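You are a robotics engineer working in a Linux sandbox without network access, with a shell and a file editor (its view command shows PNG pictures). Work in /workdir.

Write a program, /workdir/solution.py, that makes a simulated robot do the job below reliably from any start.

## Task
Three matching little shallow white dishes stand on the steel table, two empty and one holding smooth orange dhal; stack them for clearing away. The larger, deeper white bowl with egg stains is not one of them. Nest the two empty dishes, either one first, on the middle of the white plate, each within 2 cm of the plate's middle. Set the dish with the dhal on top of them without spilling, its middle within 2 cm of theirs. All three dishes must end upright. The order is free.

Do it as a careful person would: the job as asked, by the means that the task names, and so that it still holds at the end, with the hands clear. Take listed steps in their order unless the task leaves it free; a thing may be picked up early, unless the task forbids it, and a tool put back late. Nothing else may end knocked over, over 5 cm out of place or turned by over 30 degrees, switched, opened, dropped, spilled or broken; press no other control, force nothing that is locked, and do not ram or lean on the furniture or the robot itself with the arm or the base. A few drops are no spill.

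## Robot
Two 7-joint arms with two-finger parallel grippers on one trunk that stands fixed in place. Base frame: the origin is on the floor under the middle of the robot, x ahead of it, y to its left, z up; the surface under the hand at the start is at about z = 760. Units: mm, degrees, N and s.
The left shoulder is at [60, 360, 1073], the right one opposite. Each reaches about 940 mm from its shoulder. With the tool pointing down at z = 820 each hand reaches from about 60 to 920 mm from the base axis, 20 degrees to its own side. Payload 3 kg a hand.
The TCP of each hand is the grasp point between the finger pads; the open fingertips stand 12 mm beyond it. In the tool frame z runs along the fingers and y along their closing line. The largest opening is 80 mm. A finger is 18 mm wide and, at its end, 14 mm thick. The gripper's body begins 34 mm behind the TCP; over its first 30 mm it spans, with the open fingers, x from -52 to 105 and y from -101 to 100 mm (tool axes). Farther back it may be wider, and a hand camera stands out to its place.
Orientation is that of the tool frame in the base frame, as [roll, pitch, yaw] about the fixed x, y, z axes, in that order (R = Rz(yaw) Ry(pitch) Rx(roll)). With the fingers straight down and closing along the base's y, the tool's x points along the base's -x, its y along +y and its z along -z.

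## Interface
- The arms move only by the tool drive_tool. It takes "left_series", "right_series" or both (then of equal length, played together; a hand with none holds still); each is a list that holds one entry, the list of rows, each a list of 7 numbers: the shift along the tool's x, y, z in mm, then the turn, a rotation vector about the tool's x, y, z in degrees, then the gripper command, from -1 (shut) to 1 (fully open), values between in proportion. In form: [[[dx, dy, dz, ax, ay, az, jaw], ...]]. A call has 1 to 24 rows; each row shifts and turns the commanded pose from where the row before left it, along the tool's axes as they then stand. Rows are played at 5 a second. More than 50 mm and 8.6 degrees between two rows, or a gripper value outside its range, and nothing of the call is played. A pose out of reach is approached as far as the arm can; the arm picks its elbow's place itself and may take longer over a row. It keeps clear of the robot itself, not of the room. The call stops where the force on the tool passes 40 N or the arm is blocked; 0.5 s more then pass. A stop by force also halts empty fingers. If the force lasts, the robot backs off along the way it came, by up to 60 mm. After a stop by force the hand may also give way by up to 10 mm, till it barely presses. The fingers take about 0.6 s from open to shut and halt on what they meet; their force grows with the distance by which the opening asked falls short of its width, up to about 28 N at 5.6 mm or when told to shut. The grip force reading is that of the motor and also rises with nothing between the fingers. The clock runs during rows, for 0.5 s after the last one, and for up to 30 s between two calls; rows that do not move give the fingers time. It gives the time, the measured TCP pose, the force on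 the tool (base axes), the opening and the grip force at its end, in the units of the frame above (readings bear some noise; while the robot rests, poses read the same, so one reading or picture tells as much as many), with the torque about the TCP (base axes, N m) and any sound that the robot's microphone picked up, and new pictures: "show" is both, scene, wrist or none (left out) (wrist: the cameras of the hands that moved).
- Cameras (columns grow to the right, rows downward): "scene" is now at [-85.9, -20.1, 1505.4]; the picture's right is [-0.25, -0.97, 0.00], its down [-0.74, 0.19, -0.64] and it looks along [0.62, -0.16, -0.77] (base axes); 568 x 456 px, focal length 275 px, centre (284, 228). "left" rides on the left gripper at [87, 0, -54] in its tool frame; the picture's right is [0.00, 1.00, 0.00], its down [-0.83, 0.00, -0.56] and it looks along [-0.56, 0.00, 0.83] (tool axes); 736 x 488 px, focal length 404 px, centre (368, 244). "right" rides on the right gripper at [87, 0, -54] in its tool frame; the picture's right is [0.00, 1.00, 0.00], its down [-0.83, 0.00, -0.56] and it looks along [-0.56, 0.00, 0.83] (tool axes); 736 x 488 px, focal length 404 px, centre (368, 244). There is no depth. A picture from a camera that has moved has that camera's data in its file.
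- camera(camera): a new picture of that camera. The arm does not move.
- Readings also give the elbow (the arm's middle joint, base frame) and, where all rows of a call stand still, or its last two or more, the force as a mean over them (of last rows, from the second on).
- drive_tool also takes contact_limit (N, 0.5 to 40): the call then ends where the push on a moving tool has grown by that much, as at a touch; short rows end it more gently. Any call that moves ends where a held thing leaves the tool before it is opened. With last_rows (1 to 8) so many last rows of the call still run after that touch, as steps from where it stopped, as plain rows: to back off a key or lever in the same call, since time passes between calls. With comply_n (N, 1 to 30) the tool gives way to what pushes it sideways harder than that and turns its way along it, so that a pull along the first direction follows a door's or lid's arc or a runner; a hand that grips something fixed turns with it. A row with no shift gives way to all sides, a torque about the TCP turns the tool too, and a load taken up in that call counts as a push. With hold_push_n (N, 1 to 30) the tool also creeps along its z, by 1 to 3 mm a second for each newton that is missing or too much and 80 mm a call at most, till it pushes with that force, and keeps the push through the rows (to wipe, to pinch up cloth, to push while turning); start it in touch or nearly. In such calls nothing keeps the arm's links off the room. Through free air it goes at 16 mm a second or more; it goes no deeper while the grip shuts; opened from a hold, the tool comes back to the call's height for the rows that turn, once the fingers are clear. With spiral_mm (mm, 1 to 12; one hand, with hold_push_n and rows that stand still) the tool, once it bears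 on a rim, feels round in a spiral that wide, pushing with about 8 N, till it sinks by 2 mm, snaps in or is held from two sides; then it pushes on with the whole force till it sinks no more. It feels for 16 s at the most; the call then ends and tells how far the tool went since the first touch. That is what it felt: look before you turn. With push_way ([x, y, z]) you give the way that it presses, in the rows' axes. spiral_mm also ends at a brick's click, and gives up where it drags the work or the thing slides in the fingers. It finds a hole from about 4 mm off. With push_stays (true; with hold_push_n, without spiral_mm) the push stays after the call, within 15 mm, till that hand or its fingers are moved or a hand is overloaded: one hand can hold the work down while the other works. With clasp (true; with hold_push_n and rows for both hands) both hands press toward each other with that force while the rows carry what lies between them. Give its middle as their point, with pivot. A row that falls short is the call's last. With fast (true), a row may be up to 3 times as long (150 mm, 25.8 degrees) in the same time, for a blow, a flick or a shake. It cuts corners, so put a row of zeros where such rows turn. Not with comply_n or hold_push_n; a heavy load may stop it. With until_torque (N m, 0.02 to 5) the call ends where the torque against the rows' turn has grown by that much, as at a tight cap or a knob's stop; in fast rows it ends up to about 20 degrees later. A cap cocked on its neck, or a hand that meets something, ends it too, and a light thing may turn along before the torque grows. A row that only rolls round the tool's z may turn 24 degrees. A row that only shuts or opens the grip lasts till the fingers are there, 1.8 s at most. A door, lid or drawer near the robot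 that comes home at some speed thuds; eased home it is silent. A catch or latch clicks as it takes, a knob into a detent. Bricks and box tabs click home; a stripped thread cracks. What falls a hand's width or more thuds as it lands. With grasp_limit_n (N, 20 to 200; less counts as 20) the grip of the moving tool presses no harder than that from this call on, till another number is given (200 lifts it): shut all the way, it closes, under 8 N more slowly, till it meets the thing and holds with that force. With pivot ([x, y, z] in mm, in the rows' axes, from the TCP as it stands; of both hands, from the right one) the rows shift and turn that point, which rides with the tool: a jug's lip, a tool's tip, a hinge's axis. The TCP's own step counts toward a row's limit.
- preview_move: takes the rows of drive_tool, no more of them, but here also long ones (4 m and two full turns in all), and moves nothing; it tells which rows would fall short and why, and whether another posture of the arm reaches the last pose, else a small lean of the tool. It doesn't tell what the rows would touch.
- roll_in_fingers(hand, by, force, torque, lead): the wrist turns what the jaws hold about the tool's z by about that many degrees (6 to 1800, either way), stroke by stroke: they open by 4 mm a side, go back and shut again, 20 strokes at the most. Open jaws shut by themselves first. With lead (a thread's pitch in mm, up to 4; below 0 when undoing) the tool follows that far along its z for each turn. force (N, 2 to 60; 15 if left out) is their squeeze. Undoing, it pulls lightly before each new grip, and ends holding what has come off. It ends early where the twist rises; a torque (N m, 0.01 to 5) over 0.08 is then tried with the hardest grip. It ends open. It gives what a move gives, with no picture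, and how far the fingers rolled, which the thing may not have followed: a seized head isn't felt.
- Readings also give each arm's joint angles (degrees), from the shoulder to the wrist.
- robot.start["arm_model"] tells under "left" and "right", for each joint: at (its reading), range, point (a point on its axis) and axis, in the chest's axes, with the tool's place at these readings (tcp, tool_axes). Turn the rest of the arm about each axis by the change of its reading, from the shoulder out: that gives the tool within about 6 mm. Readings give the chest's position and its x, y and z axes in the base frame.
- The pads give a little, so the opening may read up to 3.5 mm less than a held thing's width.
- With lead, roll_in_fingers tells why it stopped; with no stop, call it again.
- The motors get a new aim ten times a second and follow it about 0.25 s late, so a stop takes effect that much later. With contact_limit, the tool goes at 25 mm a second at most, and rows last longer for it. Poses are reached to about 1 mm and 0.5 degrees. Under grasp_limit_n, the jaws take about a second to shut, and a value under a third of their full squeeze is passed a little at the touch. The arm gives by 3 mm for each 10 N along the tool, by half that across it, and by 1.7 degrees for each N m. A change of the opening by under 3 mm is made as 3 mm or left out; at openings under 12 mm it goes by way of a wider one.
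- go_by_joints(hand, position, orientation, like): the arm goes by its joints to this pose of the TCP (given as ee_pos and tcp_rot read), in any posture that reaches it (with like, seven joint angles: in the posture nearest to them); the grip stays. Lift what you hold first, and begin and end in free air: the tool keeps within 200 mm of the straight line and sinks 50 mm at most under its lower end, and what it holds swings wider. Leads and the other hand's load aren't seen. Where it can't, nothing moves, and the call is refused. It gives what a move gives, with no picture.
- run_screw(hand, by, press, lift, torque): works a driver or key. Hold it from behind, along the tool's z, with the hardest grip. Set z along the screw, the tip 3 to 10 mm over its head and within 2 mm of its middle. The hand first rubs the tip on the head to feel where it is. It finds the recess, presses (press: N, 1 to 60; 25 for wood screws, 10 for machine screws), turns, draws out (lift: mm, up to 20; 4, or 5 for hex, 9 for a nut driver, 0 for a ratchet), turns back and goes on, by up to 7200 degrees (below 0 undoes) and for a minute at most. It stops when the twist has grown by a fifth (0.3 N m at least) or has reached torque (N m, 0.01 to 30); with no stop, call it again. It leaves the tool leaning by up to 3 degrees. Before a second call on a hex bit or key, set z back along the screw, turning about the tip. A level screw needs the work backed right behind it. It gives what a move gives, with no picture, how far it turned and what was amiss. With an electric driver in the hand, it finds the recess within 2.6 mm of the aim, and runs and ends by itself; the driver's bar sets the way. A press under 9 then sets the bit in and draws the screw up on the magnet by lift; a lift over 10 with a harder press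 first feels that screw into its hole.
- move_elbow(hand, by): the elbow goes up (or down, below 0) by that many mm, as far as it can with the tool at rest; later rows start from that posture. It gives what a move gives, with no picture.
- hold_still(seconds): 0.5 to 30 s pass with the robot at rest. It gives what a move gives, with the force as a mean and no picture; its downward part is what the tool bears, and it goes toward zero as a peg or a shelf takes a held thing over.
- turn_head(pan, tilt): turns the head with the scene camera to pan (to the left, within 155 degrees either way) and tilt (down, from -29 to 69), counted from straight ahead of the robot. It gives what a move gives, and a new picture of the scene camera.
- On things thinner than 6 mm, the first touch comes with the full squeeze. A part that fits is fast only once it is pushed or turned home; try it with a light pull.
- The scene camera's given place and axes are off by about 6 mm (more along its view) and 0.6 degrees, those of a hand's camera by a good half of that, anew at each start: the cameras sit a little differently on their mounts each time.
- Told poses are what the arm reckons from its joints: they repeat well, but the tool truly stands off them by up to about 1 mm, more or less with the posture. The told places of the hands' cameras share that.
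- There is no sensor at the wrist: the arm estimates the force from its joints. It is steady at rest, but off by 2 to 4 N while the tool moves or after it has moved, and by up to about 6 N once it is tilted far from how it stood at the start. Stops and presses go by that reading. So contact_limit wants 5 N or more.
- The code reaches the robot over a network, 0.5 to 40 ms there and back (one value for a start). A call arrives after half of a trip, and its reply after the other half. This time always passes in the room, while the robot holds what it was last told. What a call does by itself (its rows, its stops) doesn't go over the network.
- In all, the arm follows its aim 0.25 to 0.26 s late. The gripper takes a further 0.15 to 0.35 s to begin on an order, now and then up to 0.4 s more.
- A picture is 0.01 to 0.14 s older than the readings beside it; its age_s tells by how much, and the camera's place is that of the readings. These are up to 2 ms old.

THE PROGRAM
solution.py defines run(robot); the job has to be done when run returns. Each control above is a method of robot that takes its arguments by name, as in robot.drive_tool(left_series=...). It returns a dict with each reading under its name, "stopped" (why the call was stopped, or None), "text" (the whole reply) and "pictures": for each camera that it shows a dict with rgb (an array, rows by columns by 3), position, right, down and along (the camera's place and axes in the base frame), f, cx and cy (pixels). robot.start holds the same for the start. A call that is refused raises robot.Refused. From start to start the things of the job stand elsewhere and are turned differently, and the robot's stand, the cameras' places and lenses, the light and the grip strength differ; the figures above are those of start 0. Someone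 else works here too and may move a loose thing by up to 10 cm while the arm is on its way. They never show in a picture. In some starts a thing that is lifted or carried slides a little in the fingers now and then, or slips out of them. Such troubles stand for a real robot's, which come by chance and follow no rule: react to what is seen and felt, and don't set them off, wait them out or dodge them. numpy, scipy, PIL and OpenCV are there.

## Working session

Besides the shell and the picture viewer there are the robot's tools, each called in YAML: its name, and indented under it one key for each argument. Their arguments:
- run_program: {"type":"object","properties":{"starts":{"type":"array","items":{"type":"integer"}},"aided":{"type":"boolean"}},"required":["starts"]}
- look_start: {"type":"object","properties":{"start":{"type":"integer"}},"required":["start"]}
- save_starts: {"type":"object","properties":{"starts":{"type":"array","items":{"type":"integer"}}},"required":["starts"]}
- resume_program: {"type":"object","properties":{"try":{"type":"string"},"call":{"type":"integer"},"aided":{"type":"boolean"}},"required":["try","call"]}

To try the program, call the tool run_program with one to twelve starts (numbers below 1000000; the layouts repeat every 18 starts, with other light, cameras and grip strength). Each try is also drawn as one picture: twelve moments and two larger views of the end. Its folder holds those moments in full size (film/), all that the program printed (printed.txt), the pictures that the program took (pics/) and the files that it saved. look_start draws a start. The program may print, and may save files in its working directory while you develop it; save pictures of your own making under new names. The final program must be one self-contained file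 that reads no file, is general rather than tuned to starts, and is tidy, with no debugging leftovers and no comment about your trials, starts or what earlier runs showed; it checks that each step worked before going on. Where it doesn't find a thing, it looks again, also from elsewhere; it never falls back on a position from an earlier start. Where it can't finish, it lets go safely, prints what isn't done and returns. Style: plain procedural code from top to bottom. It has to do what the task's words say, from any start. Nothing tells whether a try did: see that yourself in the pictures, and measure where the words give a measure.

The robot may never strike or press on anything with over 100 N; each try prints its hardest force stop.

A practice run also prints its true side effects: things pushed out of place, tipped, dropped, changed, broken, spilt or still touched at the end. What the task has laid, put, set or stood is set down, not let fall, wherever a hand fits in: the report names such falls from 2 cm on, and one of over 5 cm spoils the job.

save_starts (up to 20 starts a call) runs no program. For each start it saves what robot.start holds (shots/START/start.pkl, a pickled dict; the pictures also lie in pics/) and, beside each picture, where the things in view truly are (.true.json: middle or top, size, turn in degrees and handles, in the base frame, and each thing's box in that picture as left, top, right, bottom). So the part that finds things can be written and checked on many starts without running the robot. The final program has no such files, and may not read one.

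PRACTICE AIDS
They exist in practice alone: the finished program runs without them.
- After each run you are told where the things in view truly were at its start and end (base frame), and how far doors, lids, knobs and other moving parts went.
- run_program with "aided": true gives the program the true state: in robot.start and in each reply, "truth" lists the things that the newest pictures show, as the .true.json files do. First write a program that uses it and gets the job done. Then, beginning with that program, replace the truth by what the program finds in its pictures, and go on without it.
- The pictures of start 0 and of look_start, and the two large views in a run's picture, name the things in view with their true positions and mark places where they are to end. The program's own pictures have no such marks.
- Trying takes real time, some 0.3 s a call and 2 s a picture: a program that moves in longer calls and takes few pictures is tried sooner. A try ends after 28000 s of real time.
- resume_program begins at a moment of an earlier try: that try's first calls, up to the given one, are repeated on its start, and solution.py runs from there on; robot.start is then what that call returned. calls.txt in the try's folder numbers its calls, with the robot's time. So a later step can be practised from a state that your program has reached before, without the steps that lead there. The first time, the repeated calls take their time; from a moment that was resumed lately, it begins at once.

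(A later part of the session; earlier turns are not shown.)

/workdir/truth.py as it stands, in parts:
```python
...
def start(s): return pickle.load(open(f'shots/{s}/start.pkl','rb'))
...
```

View /workdir/m_scene0.png

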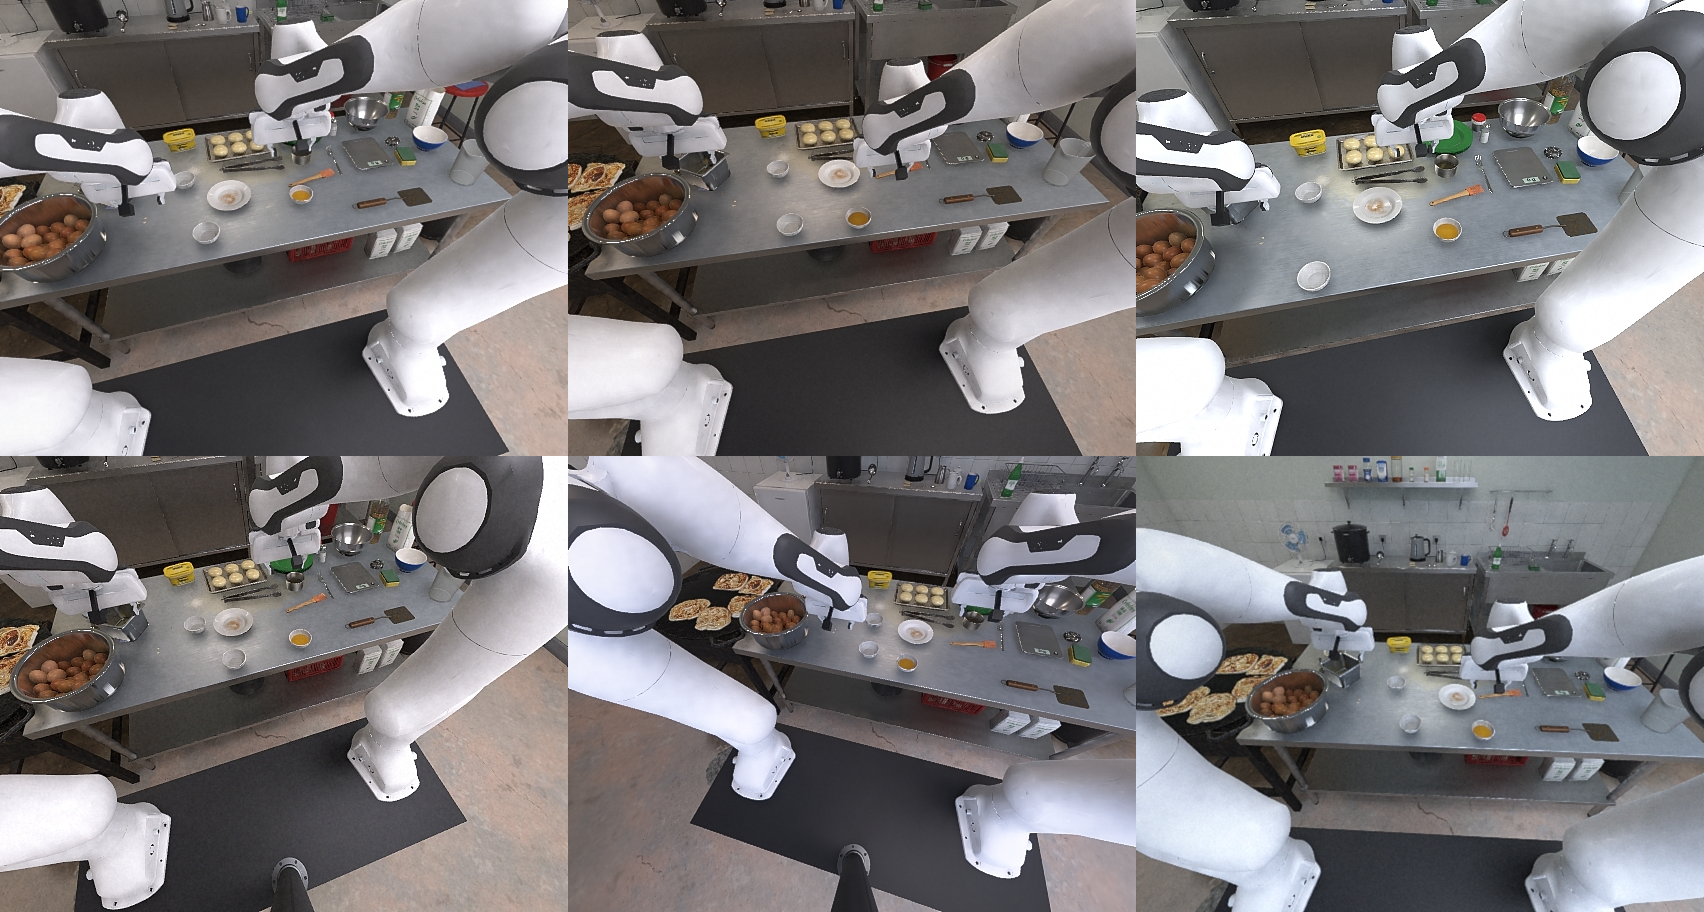

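View /workdir/m_scene1.png

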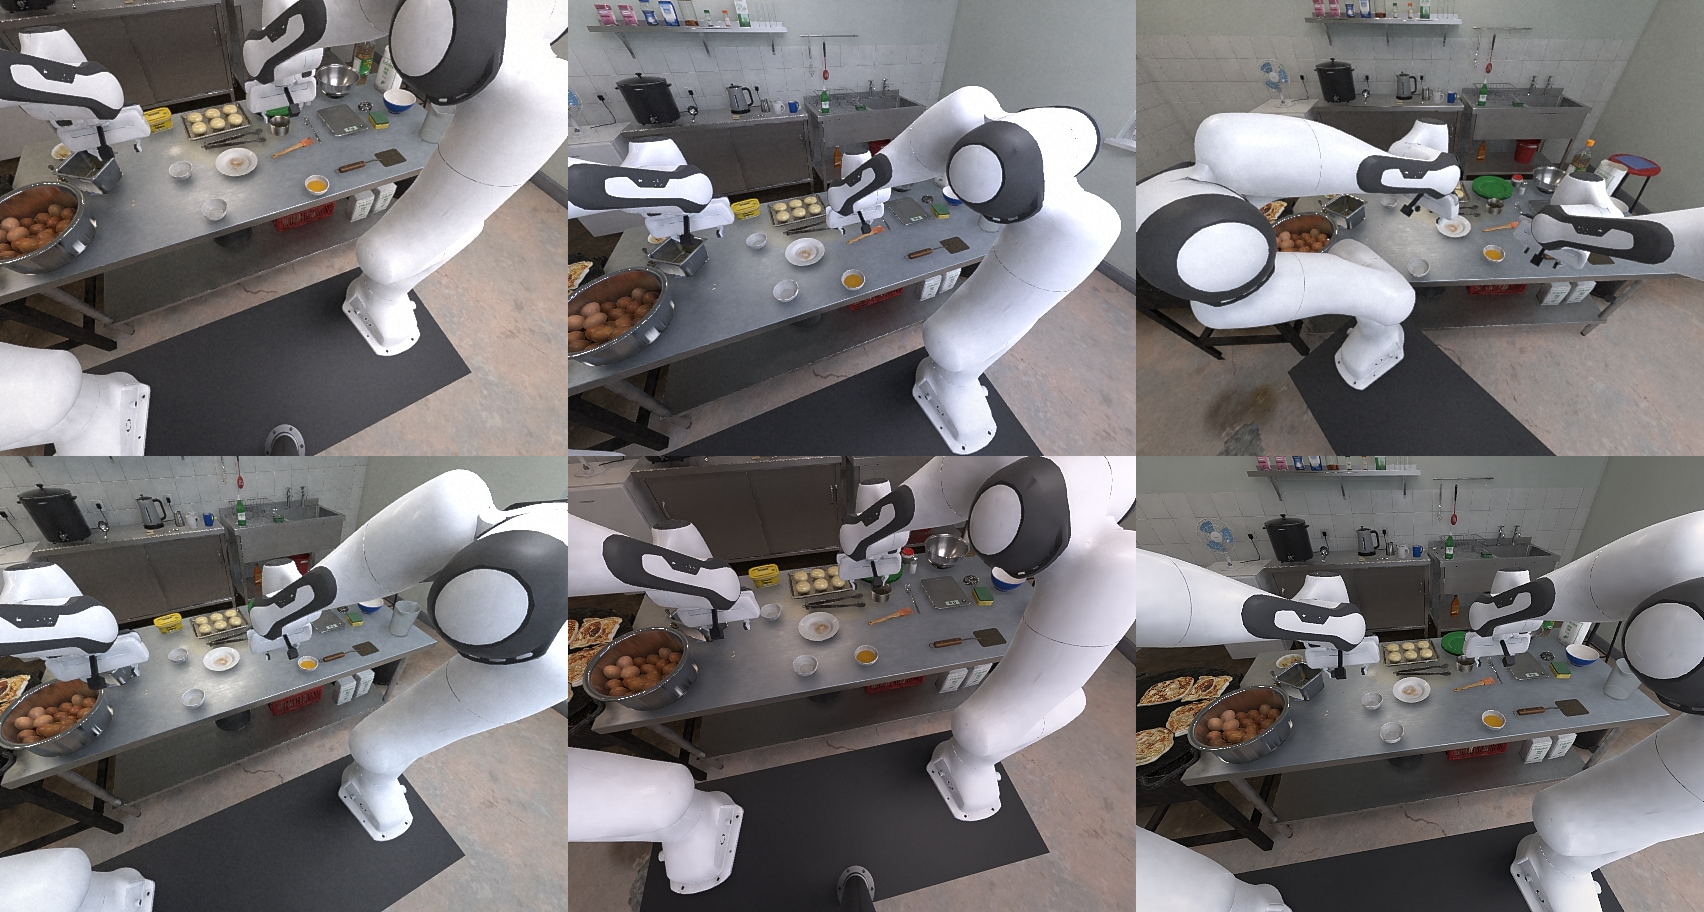

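View /workdir/m_scene2.png

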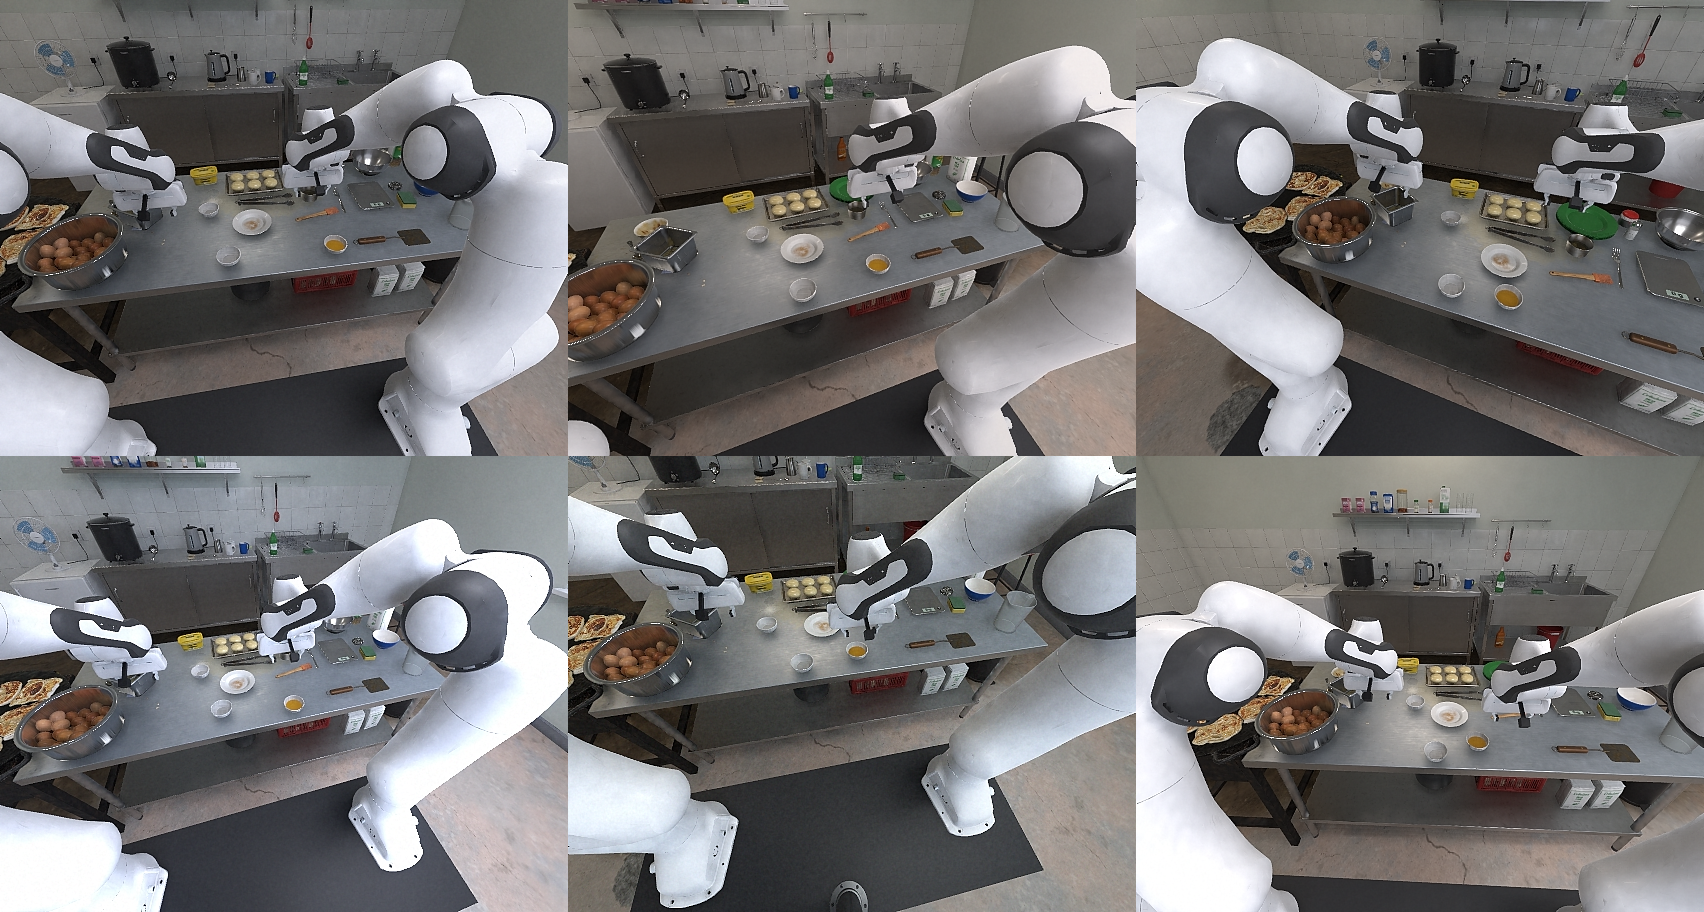

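```bash
cd /workdir; python3 -c "
from PIL import Image
ss=[(2,'left'),(2,'right'),(7,'right'),(8,'left'),(16,'right'),(17,'right')]
im=Image.new('RGB',(736*2,488*3))
for i,(s,c) in enumerate(ss):
    im.paste(Image.open(f'shots/{s}/pics/000_{c}.png'),((i%2)*736,(i//2)*488))
im.save('m.png')
"
```

```text
(no output)
```

View /workdir/m.png

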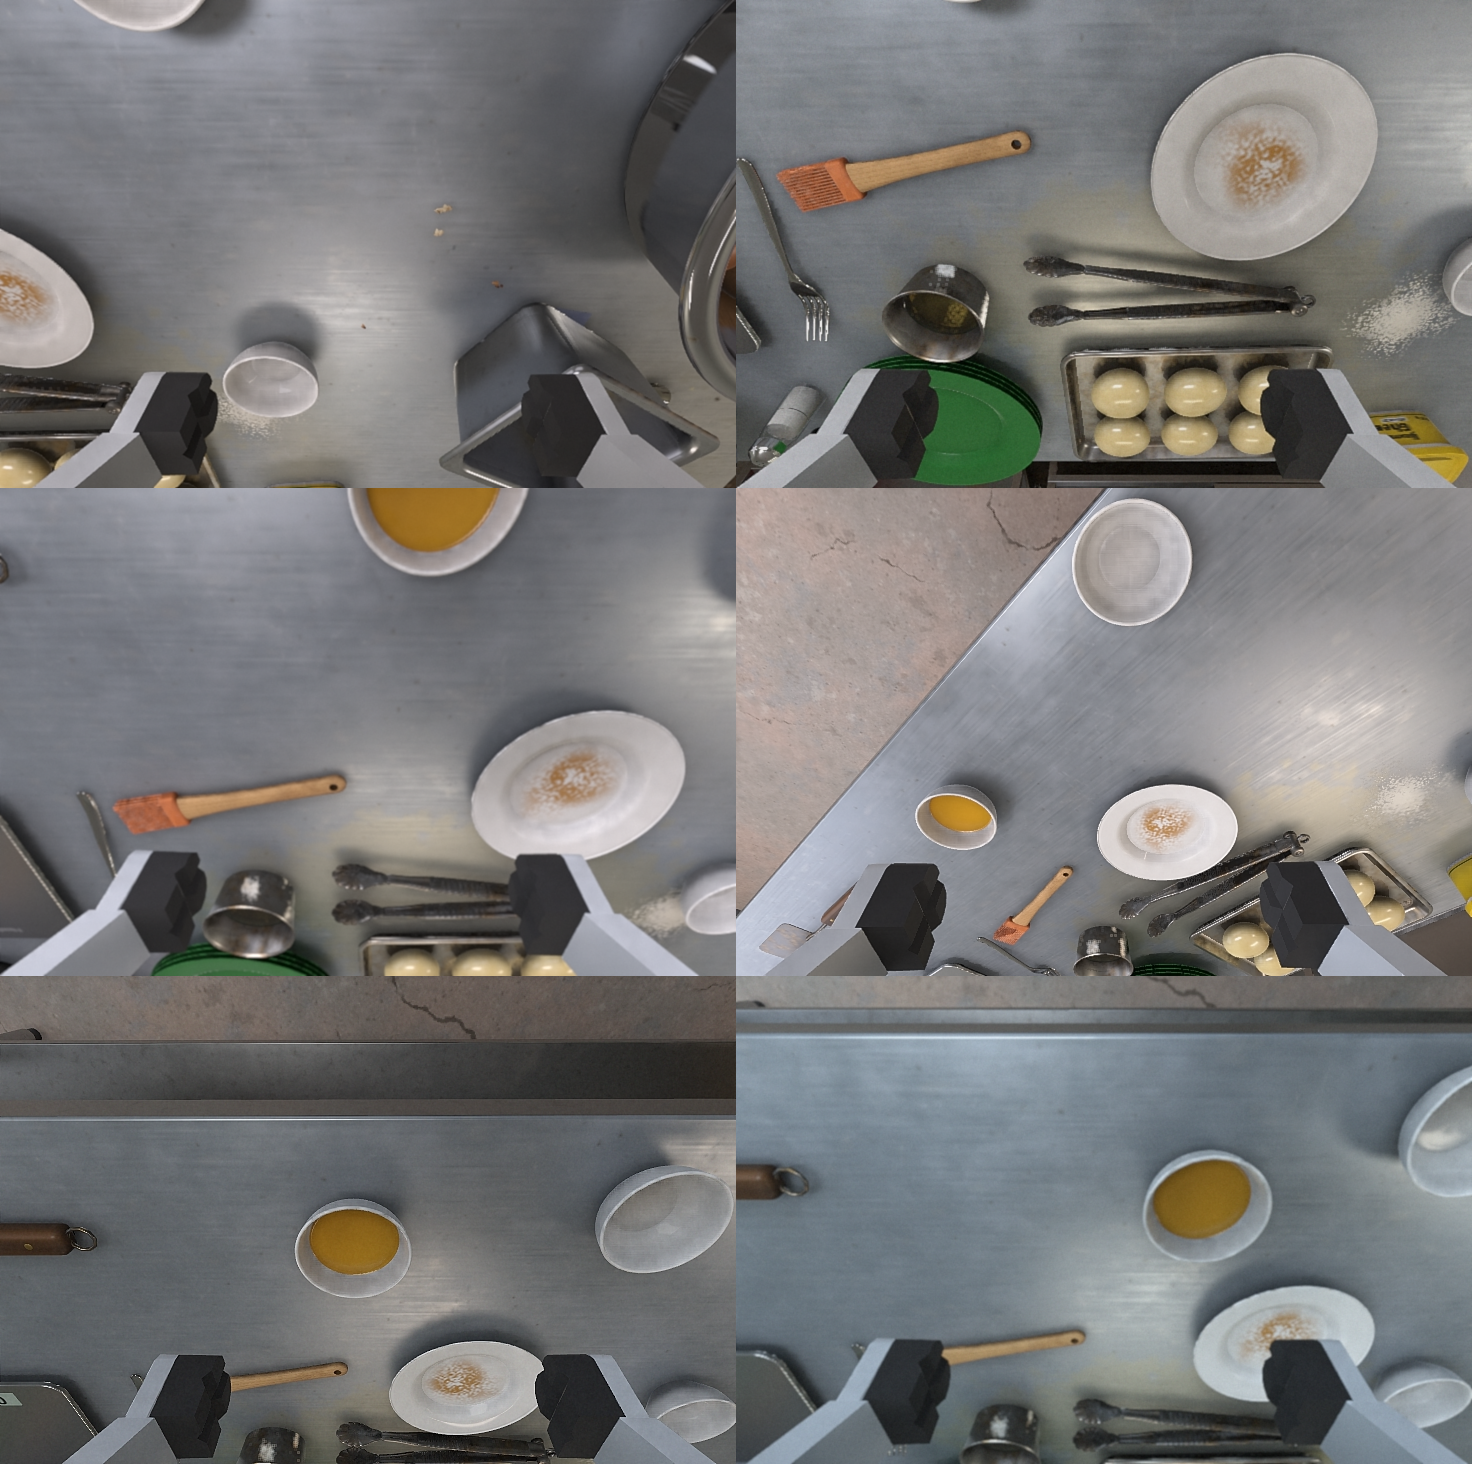

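```bash
cd /workdir; cat > lib.py <<'E'
import numpy as np, pickle
from scipy.spatial.transform import Rotation as Rot
from PIL import Image
ST={}
def upd(r):
    ST.update(r); return r
def pose(h):
    return np.array(ST[h+'_ee_pos'],float), Rot.from_euler('xyz',ST[h+'_tcp_rot'],degrees=True).as_matrix()
def Rz(a): return Rot.from_euler('z',a,degrees=True).as_matrix()
def Ry(a): return Rot.from_euler('y',a,degrees=True).as_matrix()
def Rx(a): return Rot.from_euler('x',a,degrees=True).as_matrix()
DOWN=np.diag([-1.,1,-1])
def rows_to(p,R,p1,R1,jaw,step=40,ang=8):
    rv=Rot.from_matrix(R.T@R1).as_rotvec(degrees=True)
    n=max(1,int(np.ceil(np.linalg.norm(p1-p)/step)),int(np.ceil(np.linalg.norm(rv)/ang)))
    rows=[];Rc=R
    for i in range(n):
        rows.append([*map(float,Rc.T@(p1-p)/n),*map(float,rv/n),float(jaw)])
        Rc=Rc@Rot.from_rotvec(rv/n,degrees=True).as_matrix()
    return rows
def move(robot,h,p1,R1,jaw,step=40,ang=8,**kw):
    p,R=pose(h)
    rows=rows_to(p,R,np.array(p1,float),R1,jaw,step,ang)
    for i in range(0,len(rows),24):
        r=upd(robot.drive_tool(**{h+'_series':[rows[i:i+24]]},**kw))
        if r['stopped']: print('STOP',r['stopped']); break
    p,R=pose(h)
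    print(h,'t',r['time_s'],'at',p,'err',np.round(p-p1,1),np.round(Rot.from_matrix(R1.T@R).as_rotvec(degrees=True),1),'F',r[h+'_contact_force'],'T',r[h+'_wrist_torque'],'w',r[h+'_width'],r[h+'_finger_force'])
    return r
def snap(robot,h,name):
    r=upd(robot.camera(camera=h))
    pic=r['pictures'][h]
    pickle.dump(r,open(name+'.pkl','wb'))
    return r
E
cat > exp1.py <<'E'
def run(robot):
    upd(robot.start)
    print([t for t in robot.start['truth']] if 0 else robot.start['truth'])
    h='left'
    def cam_at(h,c,R):
        return np.array(c,float)-R@np.array([87,0,-54.])
    R=Ry(34)@DOWN
    move(robot,h,cam_at(h,[542,96,1000],R),R,1); snap(robot,h,'top_empty')
    move(robot,h,cam_at(h,[720,0,1020],R),R,1); snap(robot,h,'top_plate')
    move(robot,h,[450,96,950],DOWN,1)
    R=Ry(-50)@DOWN
    move(robot,h,cam_at(h,[370,96,900],R),R,1)
    move(robot,h,cam_at(h,[370,96,820],R),R,1); snap(robot,h,'side_empty1')
    move(robot,h,cam_at(h,[370,96,796],R),R,1); r=snap(robot,h,'side_empty2')
    print(r['text'])
    move(robot,h,cam_at(h,[370,96,900],R),R,1)
    move(robot,h,[450,300,1000],DOWN,1)
    h='right'
    R=Ry(34)@DOWN
    move(robot,h,cam_at(h,[644,-267,980],R),R,1); snap(robot,h,'top_dhal')
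    move(robot,h,[644,-267,850],DOWN,1); snap(robot,h,'obl_dhal')
    move(robot,h,[560,-267,850],DOWN,1); snap(robot,h,'obl_dhal2')
    move(robot,h,[560,-267,950],DOWN,1)
E
cat lib.py exp1.py > solution.py
```

```text
(no output)
```

run_program:
  starts: [0]
  aided: true

```text
start 0: the program ran to its end; ended at 22 s after 19 calls; force stops 0; side effects: none; picture: runs/002_start0/film.png
truly, at the start (base frame, mm): dhal dish middle [843.0, 167.0, 778.0], turned -19.0 degrees; used plate middle [720.0, 0.0, 770.0], turned -91.0 degrees; dhal dish middle [542.0, 96.0, 778.0], turned 122.0 degrees; dhal dish middle [644.0, -267.0, 778.0], turned 105.0 degrees; dough crumb middle [670.0, 315.0, 761.0], turned -90.0 degrees; egg middle [504.0, 512.0, 856.0], turned 1.0 degrees; egg middle [562.0, 544.0, 820.0], turned 135.0 degrees; egg middle [533.0, 571.0, 840.0], turned -20.0 degrees; egg middle [627.0, 519.0, 786.0], turned -135.0 degrees; steel basin middle [603.0, 561.0, 822.0], turned -90.0 degrees; egg middle [678.0, 510.0, 785.0], turned 119.0 degrees; egg middle [603.0, 564.0, 786.0], turned 80.0 degrees; oil brush middle [750.0, -345.0, 766.0], turned -78.0 degrees; egg middle [658.0, 551.0, 785.0], turned 64.0 degrees; blue paper slip middle [786.0, 435.0, 760.0], its own corners [[779.0, 465.0, 760.0], [768.0, 409.0, 760.0], [793.0, 405.0, 760.0], [804.0, 461.0, 760.0]], 100% lying open; egg middle [565.0, 609.0, 820.0], turned -18.0 degrees
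truly, at the end (base frame, mm): dhal dish middle [843.0, 167.0, 778.0], turned -19.0 degrees; used plate middle [720.0, 0.0, 770.0], turned -91.0 degrees; dhal dish middle [542.0, 96.0, 778.0], turned 122.0 degrees; dhal dish middle [644.0, -267.0, 778.0], turned 105.0 degrees; egg middle [504.0, 512.0, 856.0], turned 1.0 degrees; oil brush middle [750.0, -345.0, 766.0], turned -78.0 degrees; egg middle [562.0, 544.0, 820.0], turned 135.0 degrees; egg middle [533.0, 571.0, 840.0], turned -20.0 degrees; dough crumb middle [670.0, 315.0, 761.0], turned -90.0 degrees; steel turner middle [550.0, -600.0, 770.0], turned -90.0 degrees; egg middle [627.0, 519.0, 786.0], turned -135.0 degrees; steel basin middle [603.0, 561.0, 822.0], turned -90.0 degrees; egg middle [603.0, 564.0, 786.0], turned 80.0 degrees; egg middle [565.0, 609.0, 820.0], turned -18.0 degrees; steel oil dish middle [890.0, -340.0, 784.0], turned -90.0 degrees; egg middle [522.0, 633.0, 826.0], turned 90.0 degrees
'size': [44.0, 44.0, 56.0], 'yaw': 119.0, 'tilt': 89, 'foot_top_z': [755.0, 816.0]}, {'name': 'egg', 'centre': [603.0, 564.0, 786.0], 'size': [44.0, 44.0, 56.0], 'yaw': 80.0, 'tilt': 92, 'foot_top_z': [758.0, 813.0]}, {'name': 'oil brush', 'centre': [750.0, -345.0, 766.0], 'size': [206.0, 36.0, 11.0], 'yaw': -78.0, 'tilt': 0, 'foot_top_z': [760.0, 771.0], 'handles': [[742.0, -307.0, 765.0]]}, {'name': 'egg', 'centre': [658.0, 551.0, 785.0], 'size': [44.0, 44.0, 53.0], 'yaw': 64.0, 'tilt': 90, 'foot_top_z': [756.0, 813.0]}, {'name': 'blue paper slip', 'centre': [786.0, 435.0, 760.0], 'corners': [[804.0, 461.0, 760.0], [779.0, 465.0, 760.0], [768.0, 409.0, 760.0], [793.0, 405.0, 760.0]], 'top_z': 760.0, 'own_corners': [[779.0, 465.0, 760.0], [768.0, 409.0, 760.0], [793.0, 405.0, 760.0], [804.0, 461.0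, 760.0]], 'lies_open': 1.0}, {'name': 'egg', 'centre': [565.0, 609.0, 820.0], 'size': [45.0, 45.0, 59.0], 'yaw': -18.0, 'tilt': 84, 'foot_top_z': [786.0, 853.0]}]
left t 2.3 at [583.6  96.7 906.9] err [-0.3  0.7  0.3] [-0.2 -0.   0.1] F [-1.7, 2.1, 0.6] T [-0.08, -0.47, 0.25] w 80.0 0.1
left t 3.9 at [672.8  48.3 916.9] err [-89.1  48.3  -9.7] [-0.2 -0.1  0.1] F [-2.6, 3.4, 1.7] T [-0.22, -0.44, 0.12] w 80.0 0.0
left t 7.1 at [450.5  94.  949.7] err [ 0.5 -2.  -0.3] [ 0.4  0.2 -0.1] F [-2.8, 1.2, -0.4] T [-0.17, -0.52, 0.08] w 80.0 0.0
left t 10.4 at [467.7  96.4 931.3] err [ 0.4  0.4 -0.6] [-0.3 -0.3  0.4] F [-2.4, -1.0, 1.0] T [0.36, -0.29, -0.08] w 80.0 0.1
left t 11.4 at [466.6  95.6 851.3] err [-0.7 -0.4 -0.6] [-0.  -0.1 -0.3] F [0.0, -1.4, -0.8] T [0.35, -0.12, 0.17] w 80.0 0.0
left t 13.0 at [466.5  96.3 828.9] err [-0.8  0.3  1. ] [0.3 0.3 0.1] F [-0.8, -2.8, -0.3] T [0.48, -0.16, 0.01] w 80.0 0.0
taken
left t 14.1 at [467.3  96.  932.7] err [0.  0.  0.8] [-0.2  0.3 -0.1] F [-0.1, -2.2, -1.5] T [0.29, -0.25, 0.08] w 80.0 0.0
left t 16.3 at [449.9 300.6 998.8] err [-0.1  0.6 -1.2] [ 0.2 -0.3  0.3] F [-2.7, 1.0, -1.5] T [-0.15, -0.52, 0.0] w 80.0 0.0
right t 18.2 at [ 686.1 -267.2  886.8] err [ 0.2 -0.2  0.2] [ 0.1  0.1 -0. ] F [0.6, -0.5, 0.3] T [-0.02, 0.27, -0.09] w 80.0 0.1
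right t 19.7 at [ 644.3 -267.6  850. ] err [ 0.3 -0.6  0. ] [-0.1 -0.1  0.1] F [1.4, -1.0, -0.8] T [0.13, 0.26, 0.0] w 80.0 0.2
right t 20.8 at [ 559.5 -266.1  849.6] err [-0.5  0.9 -0.4] [-0.1 -0.1 -0. ] F [0.7, -2.7, -0.9] T [0.35, 0.3, 0.05] w 80.0 0.1
right t 22.0 at [ 559.8 -266.7  949.9] err [-0.2  0.3 -0.1] [-0.1 -0.   0.1] F [1.0, -0.7, 0.3] T [0.11, 0.27, -0.11] w 80.0 0.1
```

```bash
cd /workdir; ls runs/002_start0 runs/002_start0/pics; cat runs/002_start0/calls.txt | cut -c1-200 | head; python3 -c "
import pickle,glob
from PIL import Image
d='runs/002_start0/'
ns=['top_empty','side_empty1','side_empty2','top_dhal','obl_dhal','obl_dhal2']
im=Image.new('RGB',(736*2,488*3))
for i,n in enumerate(ns):
    r=pickle.load(open(d+n+'.pkl','rb'))
    p=list(r['pictures'].values())[0]
    im.paste(Image.fromarray(p['rgb']),((i%2)*736,(i//2)*488))
im.save('m.png')
print(r.keys()); print(r['text'])
"
```

```text
runs/002_start0:
calls.txt
film
film.png
obl_dhal.pkl
obl_dhal2.pkl
pics
printed.txt
side_empty1.pkl
side_empty2.pkl
solution.py
top_dhal.pkl
top_empty.pkl
top_plate.pkl

runs/002_start0/pics:
000_left.json
000_left.png
000_right.json
000_right.png
000_scene.json
000_scene.png
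002_left.json
002_left.png
004_left.json
004_left.png
009_left.json
009_left.png
012_left.json
012_left.png
017_right.json
017_right.png
019_right.json
019_right.png
021_right.json
021_right.png
1 2.3 s drive_tool
2 2.3 s camera
3 3.9 s drive_tool
4 3.9 s camera
5 7.1 s drive_tool
6 10.4 s drive_tool
7 11.4 s drive_tool
8 11.4 s camera
9 13.0 s drive_tool
10 13.0 s camera
dict_keys(['stopped', 'text', 'taken', 'truth', 'pictures'])
taken
```

View /workdir/m.png

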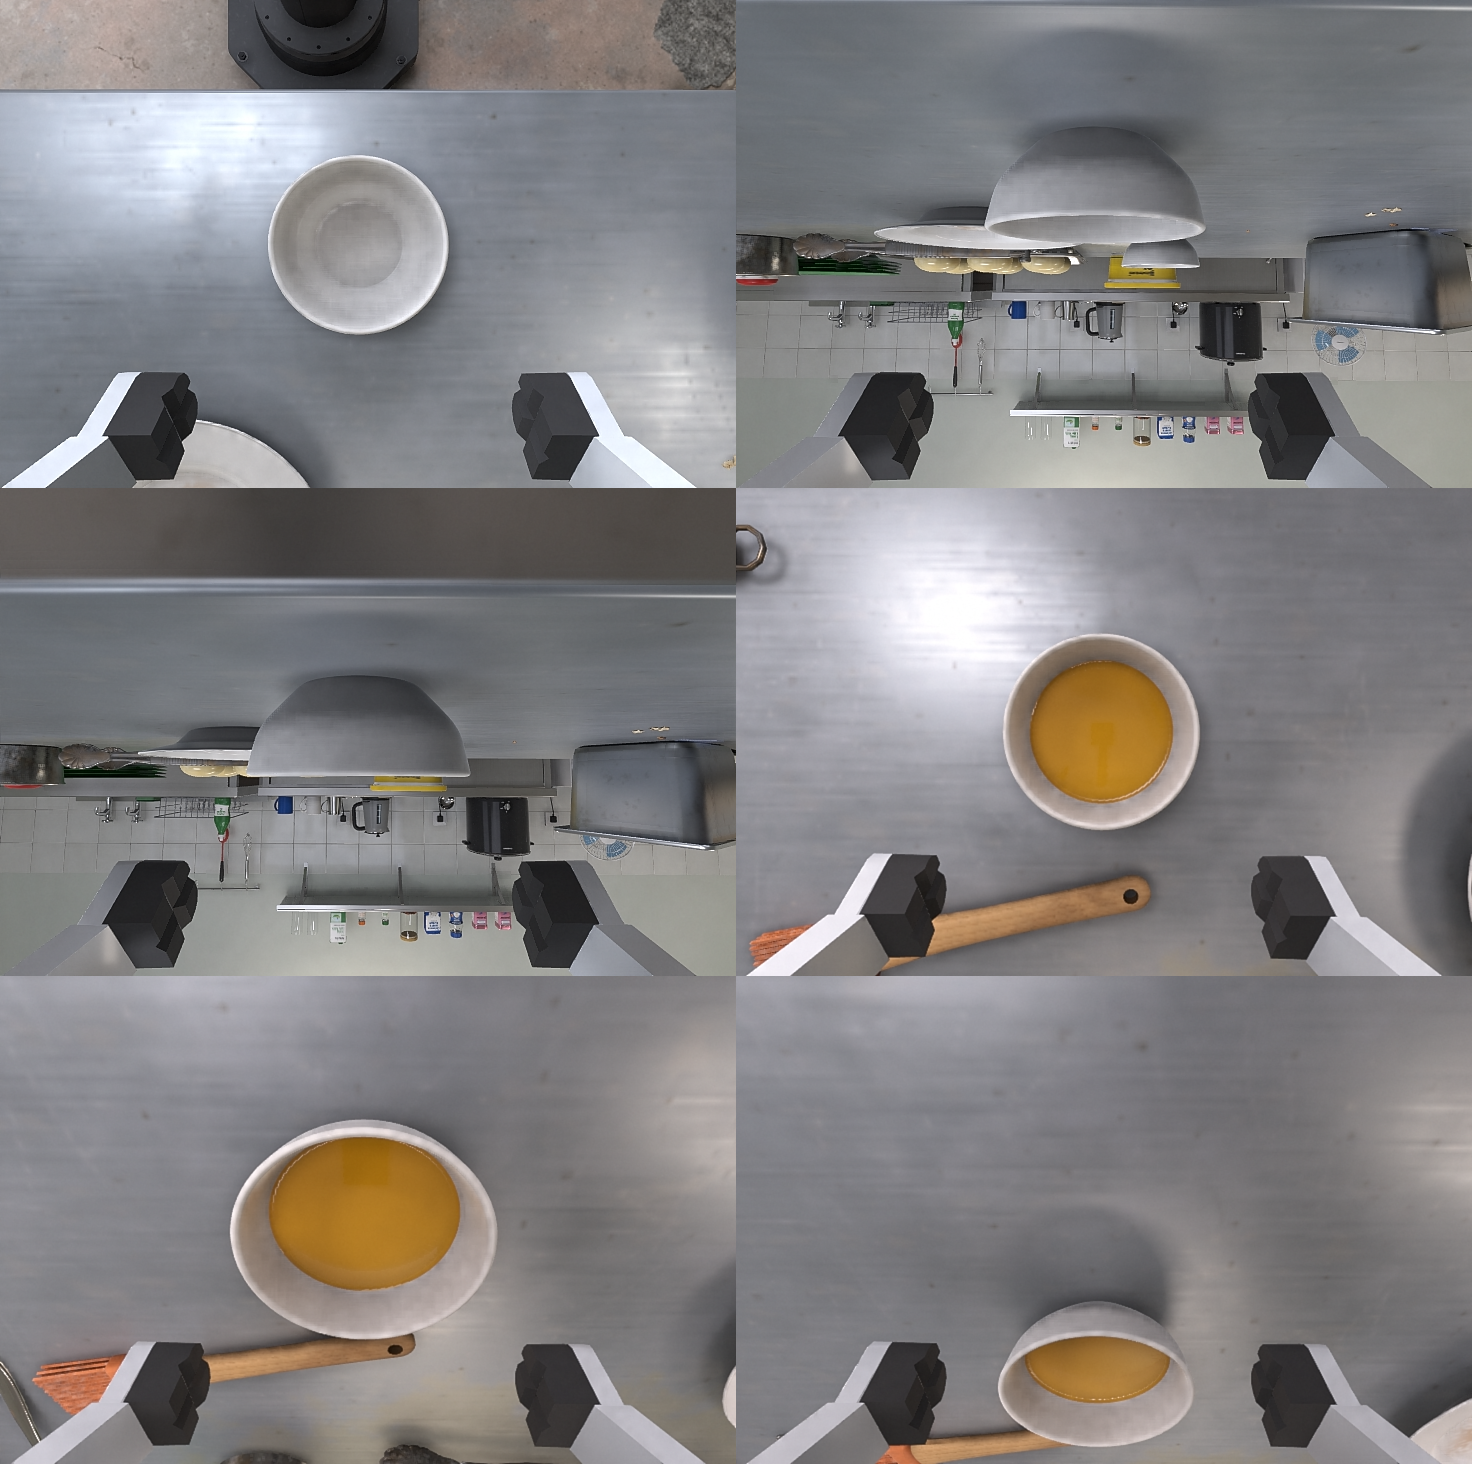

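```bash
cd /workdir; cat > geo.py <<'E'
import numpy as np,pickle,cv2,json
from PIL import Image
def load(path):
    r=pickle.load(open(path,'rb')); return list(r['pictures'].values())[0]
def loadpng(path):
    p=json.load(open(path[:-4]+'.json'))
    for k in('position','right','down','along'): p[k]=np.array(p[k])
    p['rgb']=np.array(Image.open(path).convert('RGB')); return p
def proj(p,X):
    d=np.asarray(X,float)-p['position']; z=d@p['along']
    return np.stack([p['cx']+p['f']*(d@p['right'])/z,p['cy']+p['f']*(d@p['down'])/z],-1)
def ray(p,uv):
    uv=np.asarray(uv,float)
    return p['along']+((uv[...,0:1]-p['cx'])*p['right']+(uv[...,1:2]-p['cy'])*p['down'])/p['f']
def onz(p,uv,z):
    d=ray(p,uv); return p['position']+d*((z-p['position'][2])/d[...,2:3])
E
python3 -c "
from geo import *
d='runs/002_start0/'
p=load(d+'side_empty2.pkl')
print({k:v for k,v in p.items() if k!='rgb'})
# rectify on plane x=542
ys=np.arange(40,152,0.1); zs=np.arange(805,750,-0.1)
Y,Z=np.meshgrid(ys,zs)
uv=proj(p,np.stack([0*Y+542,Y,Z],-1)).astype(np.float32)
im=cv2.remap(p['rgb'],uv[...,0],uv[...,1],cv2.INTER_CUBIC)
for z in range(755,805,5):
    r=int((805-z)*10); im[r,::6]=(255,0,0); cv2.putText(im,str(z),(0,r),0,0.4,(255,255,0))
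for y in range(41,152,5):
    c=int((y-40)*10); im[::6,c]=(255,0,0); cv2.putText(im,str(y-96),(c,10),0,0.4,(255,255,0))
p=load(d+'top_empty.pkl'); a=cv2.resize(p['rgb'][140:350,250:470],None,fx=2.5,fy=2.5,interpolation=cv2.INTER_CUBIC)
p=load(d+'top_dhal.pkl'); b=cv2.resize(p['rgb'][140:350,250:470],None,fx=2.5,fy=2.5,interpolation=cv2.INTER_CUBIC)
out=Image.new('RGB',(1120,1100)); out.paste(Image.fromarray(im),(0,0)); out.paste(Image.fromarray(a),(0,555)); out.paste(Image.fromarray(b),(560,555)); out.save('m.png')
# dhal level
for z in range(772,790,2):
  o=[]
  for n in ['top_dhal','obl_dhal']:
    p=load(d+n+'.pkl'); h=cv2.cvtColor(p['rgb'],cv2.COLOR_RGB2HSV)
    m=((h[...,1]>150)&(h[...,0]>12)&(h[...,0]<28)).astype(np.uint8)
    c=max(cv2.findContours(m,0,1)[0],key=cv2.contourArea)[:,0].astype(float)
    if n=='obl_dhal': c=c[c[:,1]>190]
    X=onz(p,c,z)[:,:2]
    s=np.linalg.lstsq(np.c_[2*X,np.ones(len(X))],(X**2).sum(1),rcond=None)[0]
    o.append((s[:2].round(1),np.sqrt(s[2]+s[0]**2+s[1]**2).round(1)))
  print(z,o)
"
```

```text
{'position': array([369.5,  97. , 796.7]), 'right': array([ 3.8e-03,  1.0e+00, -3.0e-04]), 'down': array([ 1.048e-01, -1.000e-04,  9.945e-01]), 'along': array([ 0.9945, -0.0038, -0.1048]), 'f': 404.2, 'cx': 368.0, 'cy': 244.0, 'age_s': 0.037}
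772 [(array([ 644.8, -269.7]), np.float64(36.0)), (array([ 648.9, -269.6]), np.float64(36.8))]
774 [(array([ 644.8, -269.7]), np.float64(35.6)), (array([ 647.5, -269.6]), np.float64(36.3))]
776 [(array([ 644.8, -269.7]), np.float64(35.3)), (array([ 646.1, -269.6]), np.float64(35.7))]
778 [(array([ 644.8, -269.6]), np.float64(35.0)), (array([ 644.7, -269.5]), np.float64(35.2))]
780 [(array([ 644.9, -269.6]), np.float64(34.6)), (array([ 643.4, -269.5]), np.float64(34.6))]
782 [(array([ 644.9, -269.6]), np.float64(34.3)), (array([ 642. , -269.5]), np.float64(34.1))]
784 [(array([ 644.9, -269.6]), np.float64(33.9)), (array([ 640.6, -269.5]), np.float64(33.5))]
786 [(array([ 644.9, -269.6]), np.float64(33.6)), (array([ 639.2, -269.5]), np.float64(32.9))]
788 [(array([ 644.9, -269.6]), np.float64(33.2)), (array([ 637.9, -269.5]), np.float64(32.4))]
```

View /workdir/m.png

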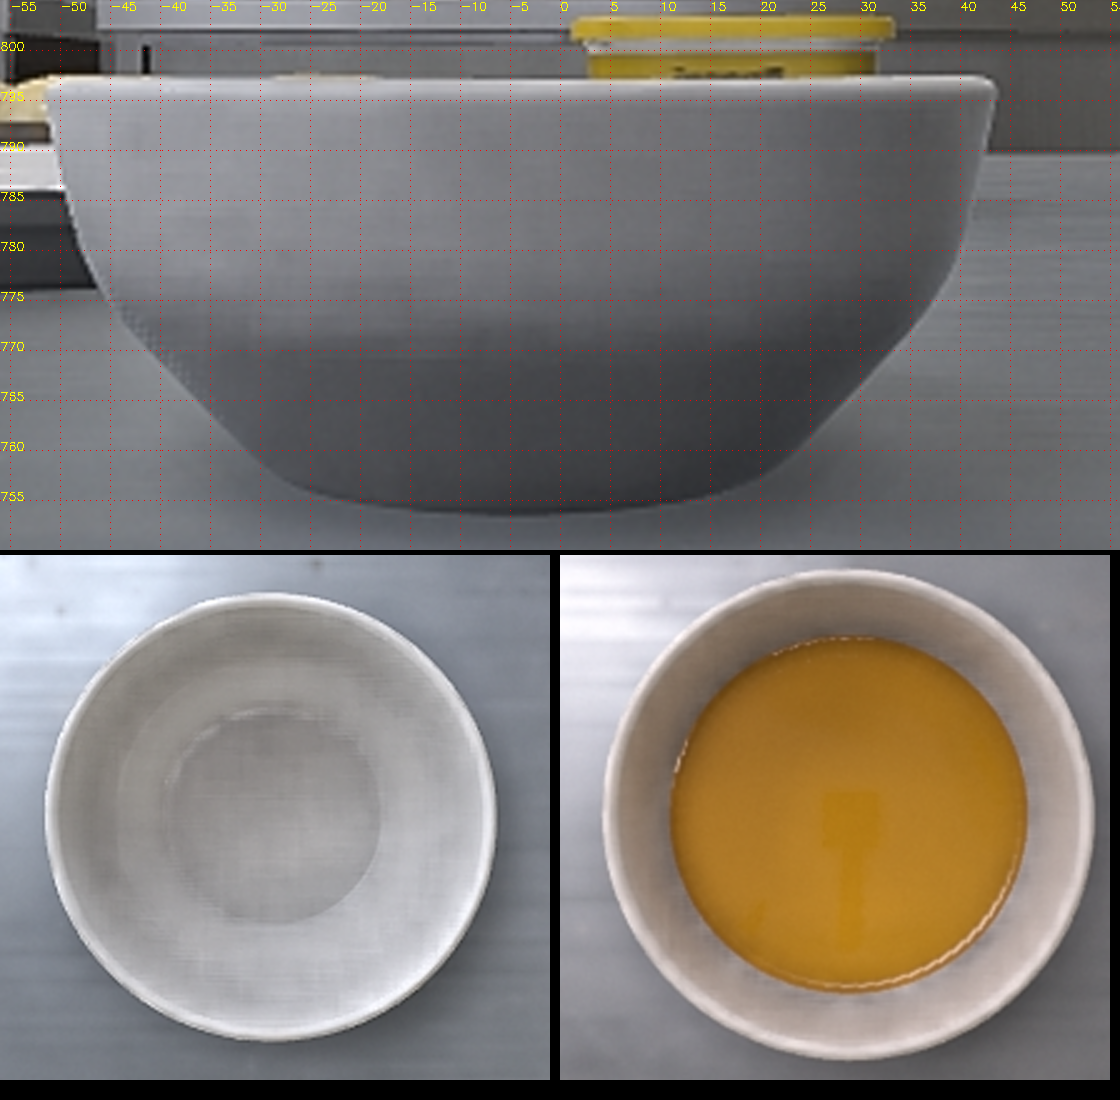

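```bash
cd /workdir; cat >> lib.py <<'E'
def grasp_R(az,s,t):
    u=np.array([np.cos(np.radians(az)),np.sin(np.radians(az)),0]); ez=np.array([0,0,1.]); t=np.radians(t)
    z=-np.cos(t)*ez-np.sin(t)*u; y=s*(np.cos(t)*u-np.sin(t)*ez)
    return np.c_[np.cross(y,z),y,z],u
def grasp_p(c,zrim,az,s,t,d):
    R,u=grasp_R(az,s,t)
    return np.array([c[0],c[1],zrim])+43.5*u+(d-12)*R[:,2],R
def jaw(w): return w/40-1
def dishes(r): return [(t['name'][:5],t['centre'],t['tilt'],t['foot_top_z']) for t in r['truth'] if t['name'] in('dhal dish','used plate')]
def still(robot,h,j,n=1,**kw):
    r=upd(robot.drive_tool(**{h+'_series':[[[0,0,0,0,0,0,j]]*n]},**kw))
    print('still t',r['time_s'],r[h+'_ee_pos'],'F',r[h+'_contact_force'],'T',r[h+'_wrist_torque'],'w',r[h+'_width'],r[h+'_finger_force'],r['stopped'])
    return r
def cam_at(c,R): return np.array(c,float)-R@np.array([87,0,-54.])
E
cat > exp2.py <<'E'
def run(robot):
    upd(robot.start)
    # right hand watches
    R=Rz(70)@Ry(-45)@DOWN
    move(robot,'right',cam_at([470,-110,900],R),R,1)
    move(robot,'right',cam_at([470,-110,830],R),R,1)
    h='left'
    p,R=grasp_p([542,96],796,160,-1,11,11)
    print(R)
    move(robot,h,p+[0,0,60],R,jaw(26)); snap(robot,h,'hover'); snap(robot,'right','w0')
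    move(robot,h,p,R,jaw(26),step=15); snap(robot,h,'down'); snap(robot,'right','w1')
    r=still(robot,h,-1,3); print(r['text']); print(dishes(snap(robot,h,'shut')));snap(robot,'right','w2')
    move(robot,h,p+[0,0,30],R,-1,step=10); print(dishes(snap(robot,h,'up')));snap(robot,'right','w3')
    r=upd(robot.hold_still(seconds=5)); print(r['text']); print(dishes(snap(robot,h,'up2')))
    print(robot.preview_move(left_series=[[[0,0,-50,0,0,0,-1],[0,600,0,0,0,0,-1],[0,-1200,0,0,0,0,-1]]]))
E
cat lib.py exp2.py > solution.py
cat > mont.py <<'E'
import sys,pickle
from PIL import Image
d=sys.argv[1]; ns=sys.argv[2:]
im=Image.new('RGB',(736*2,488*((len(ns)+1)//2)))
for i,n in enumerate(ns):
    if n.endswith('.png'): a=Image.open(d+'/'+n)
    else: a=Image.fromarray(list(pickle.load(open(d+'/'+n+'.pkl','rb'))['pictures'].values())[0]['rgb'])
    im.paste(a,((i%2)*736,(i//2)*488))
im.save('m.png')
E
```

```text
(no output)
```

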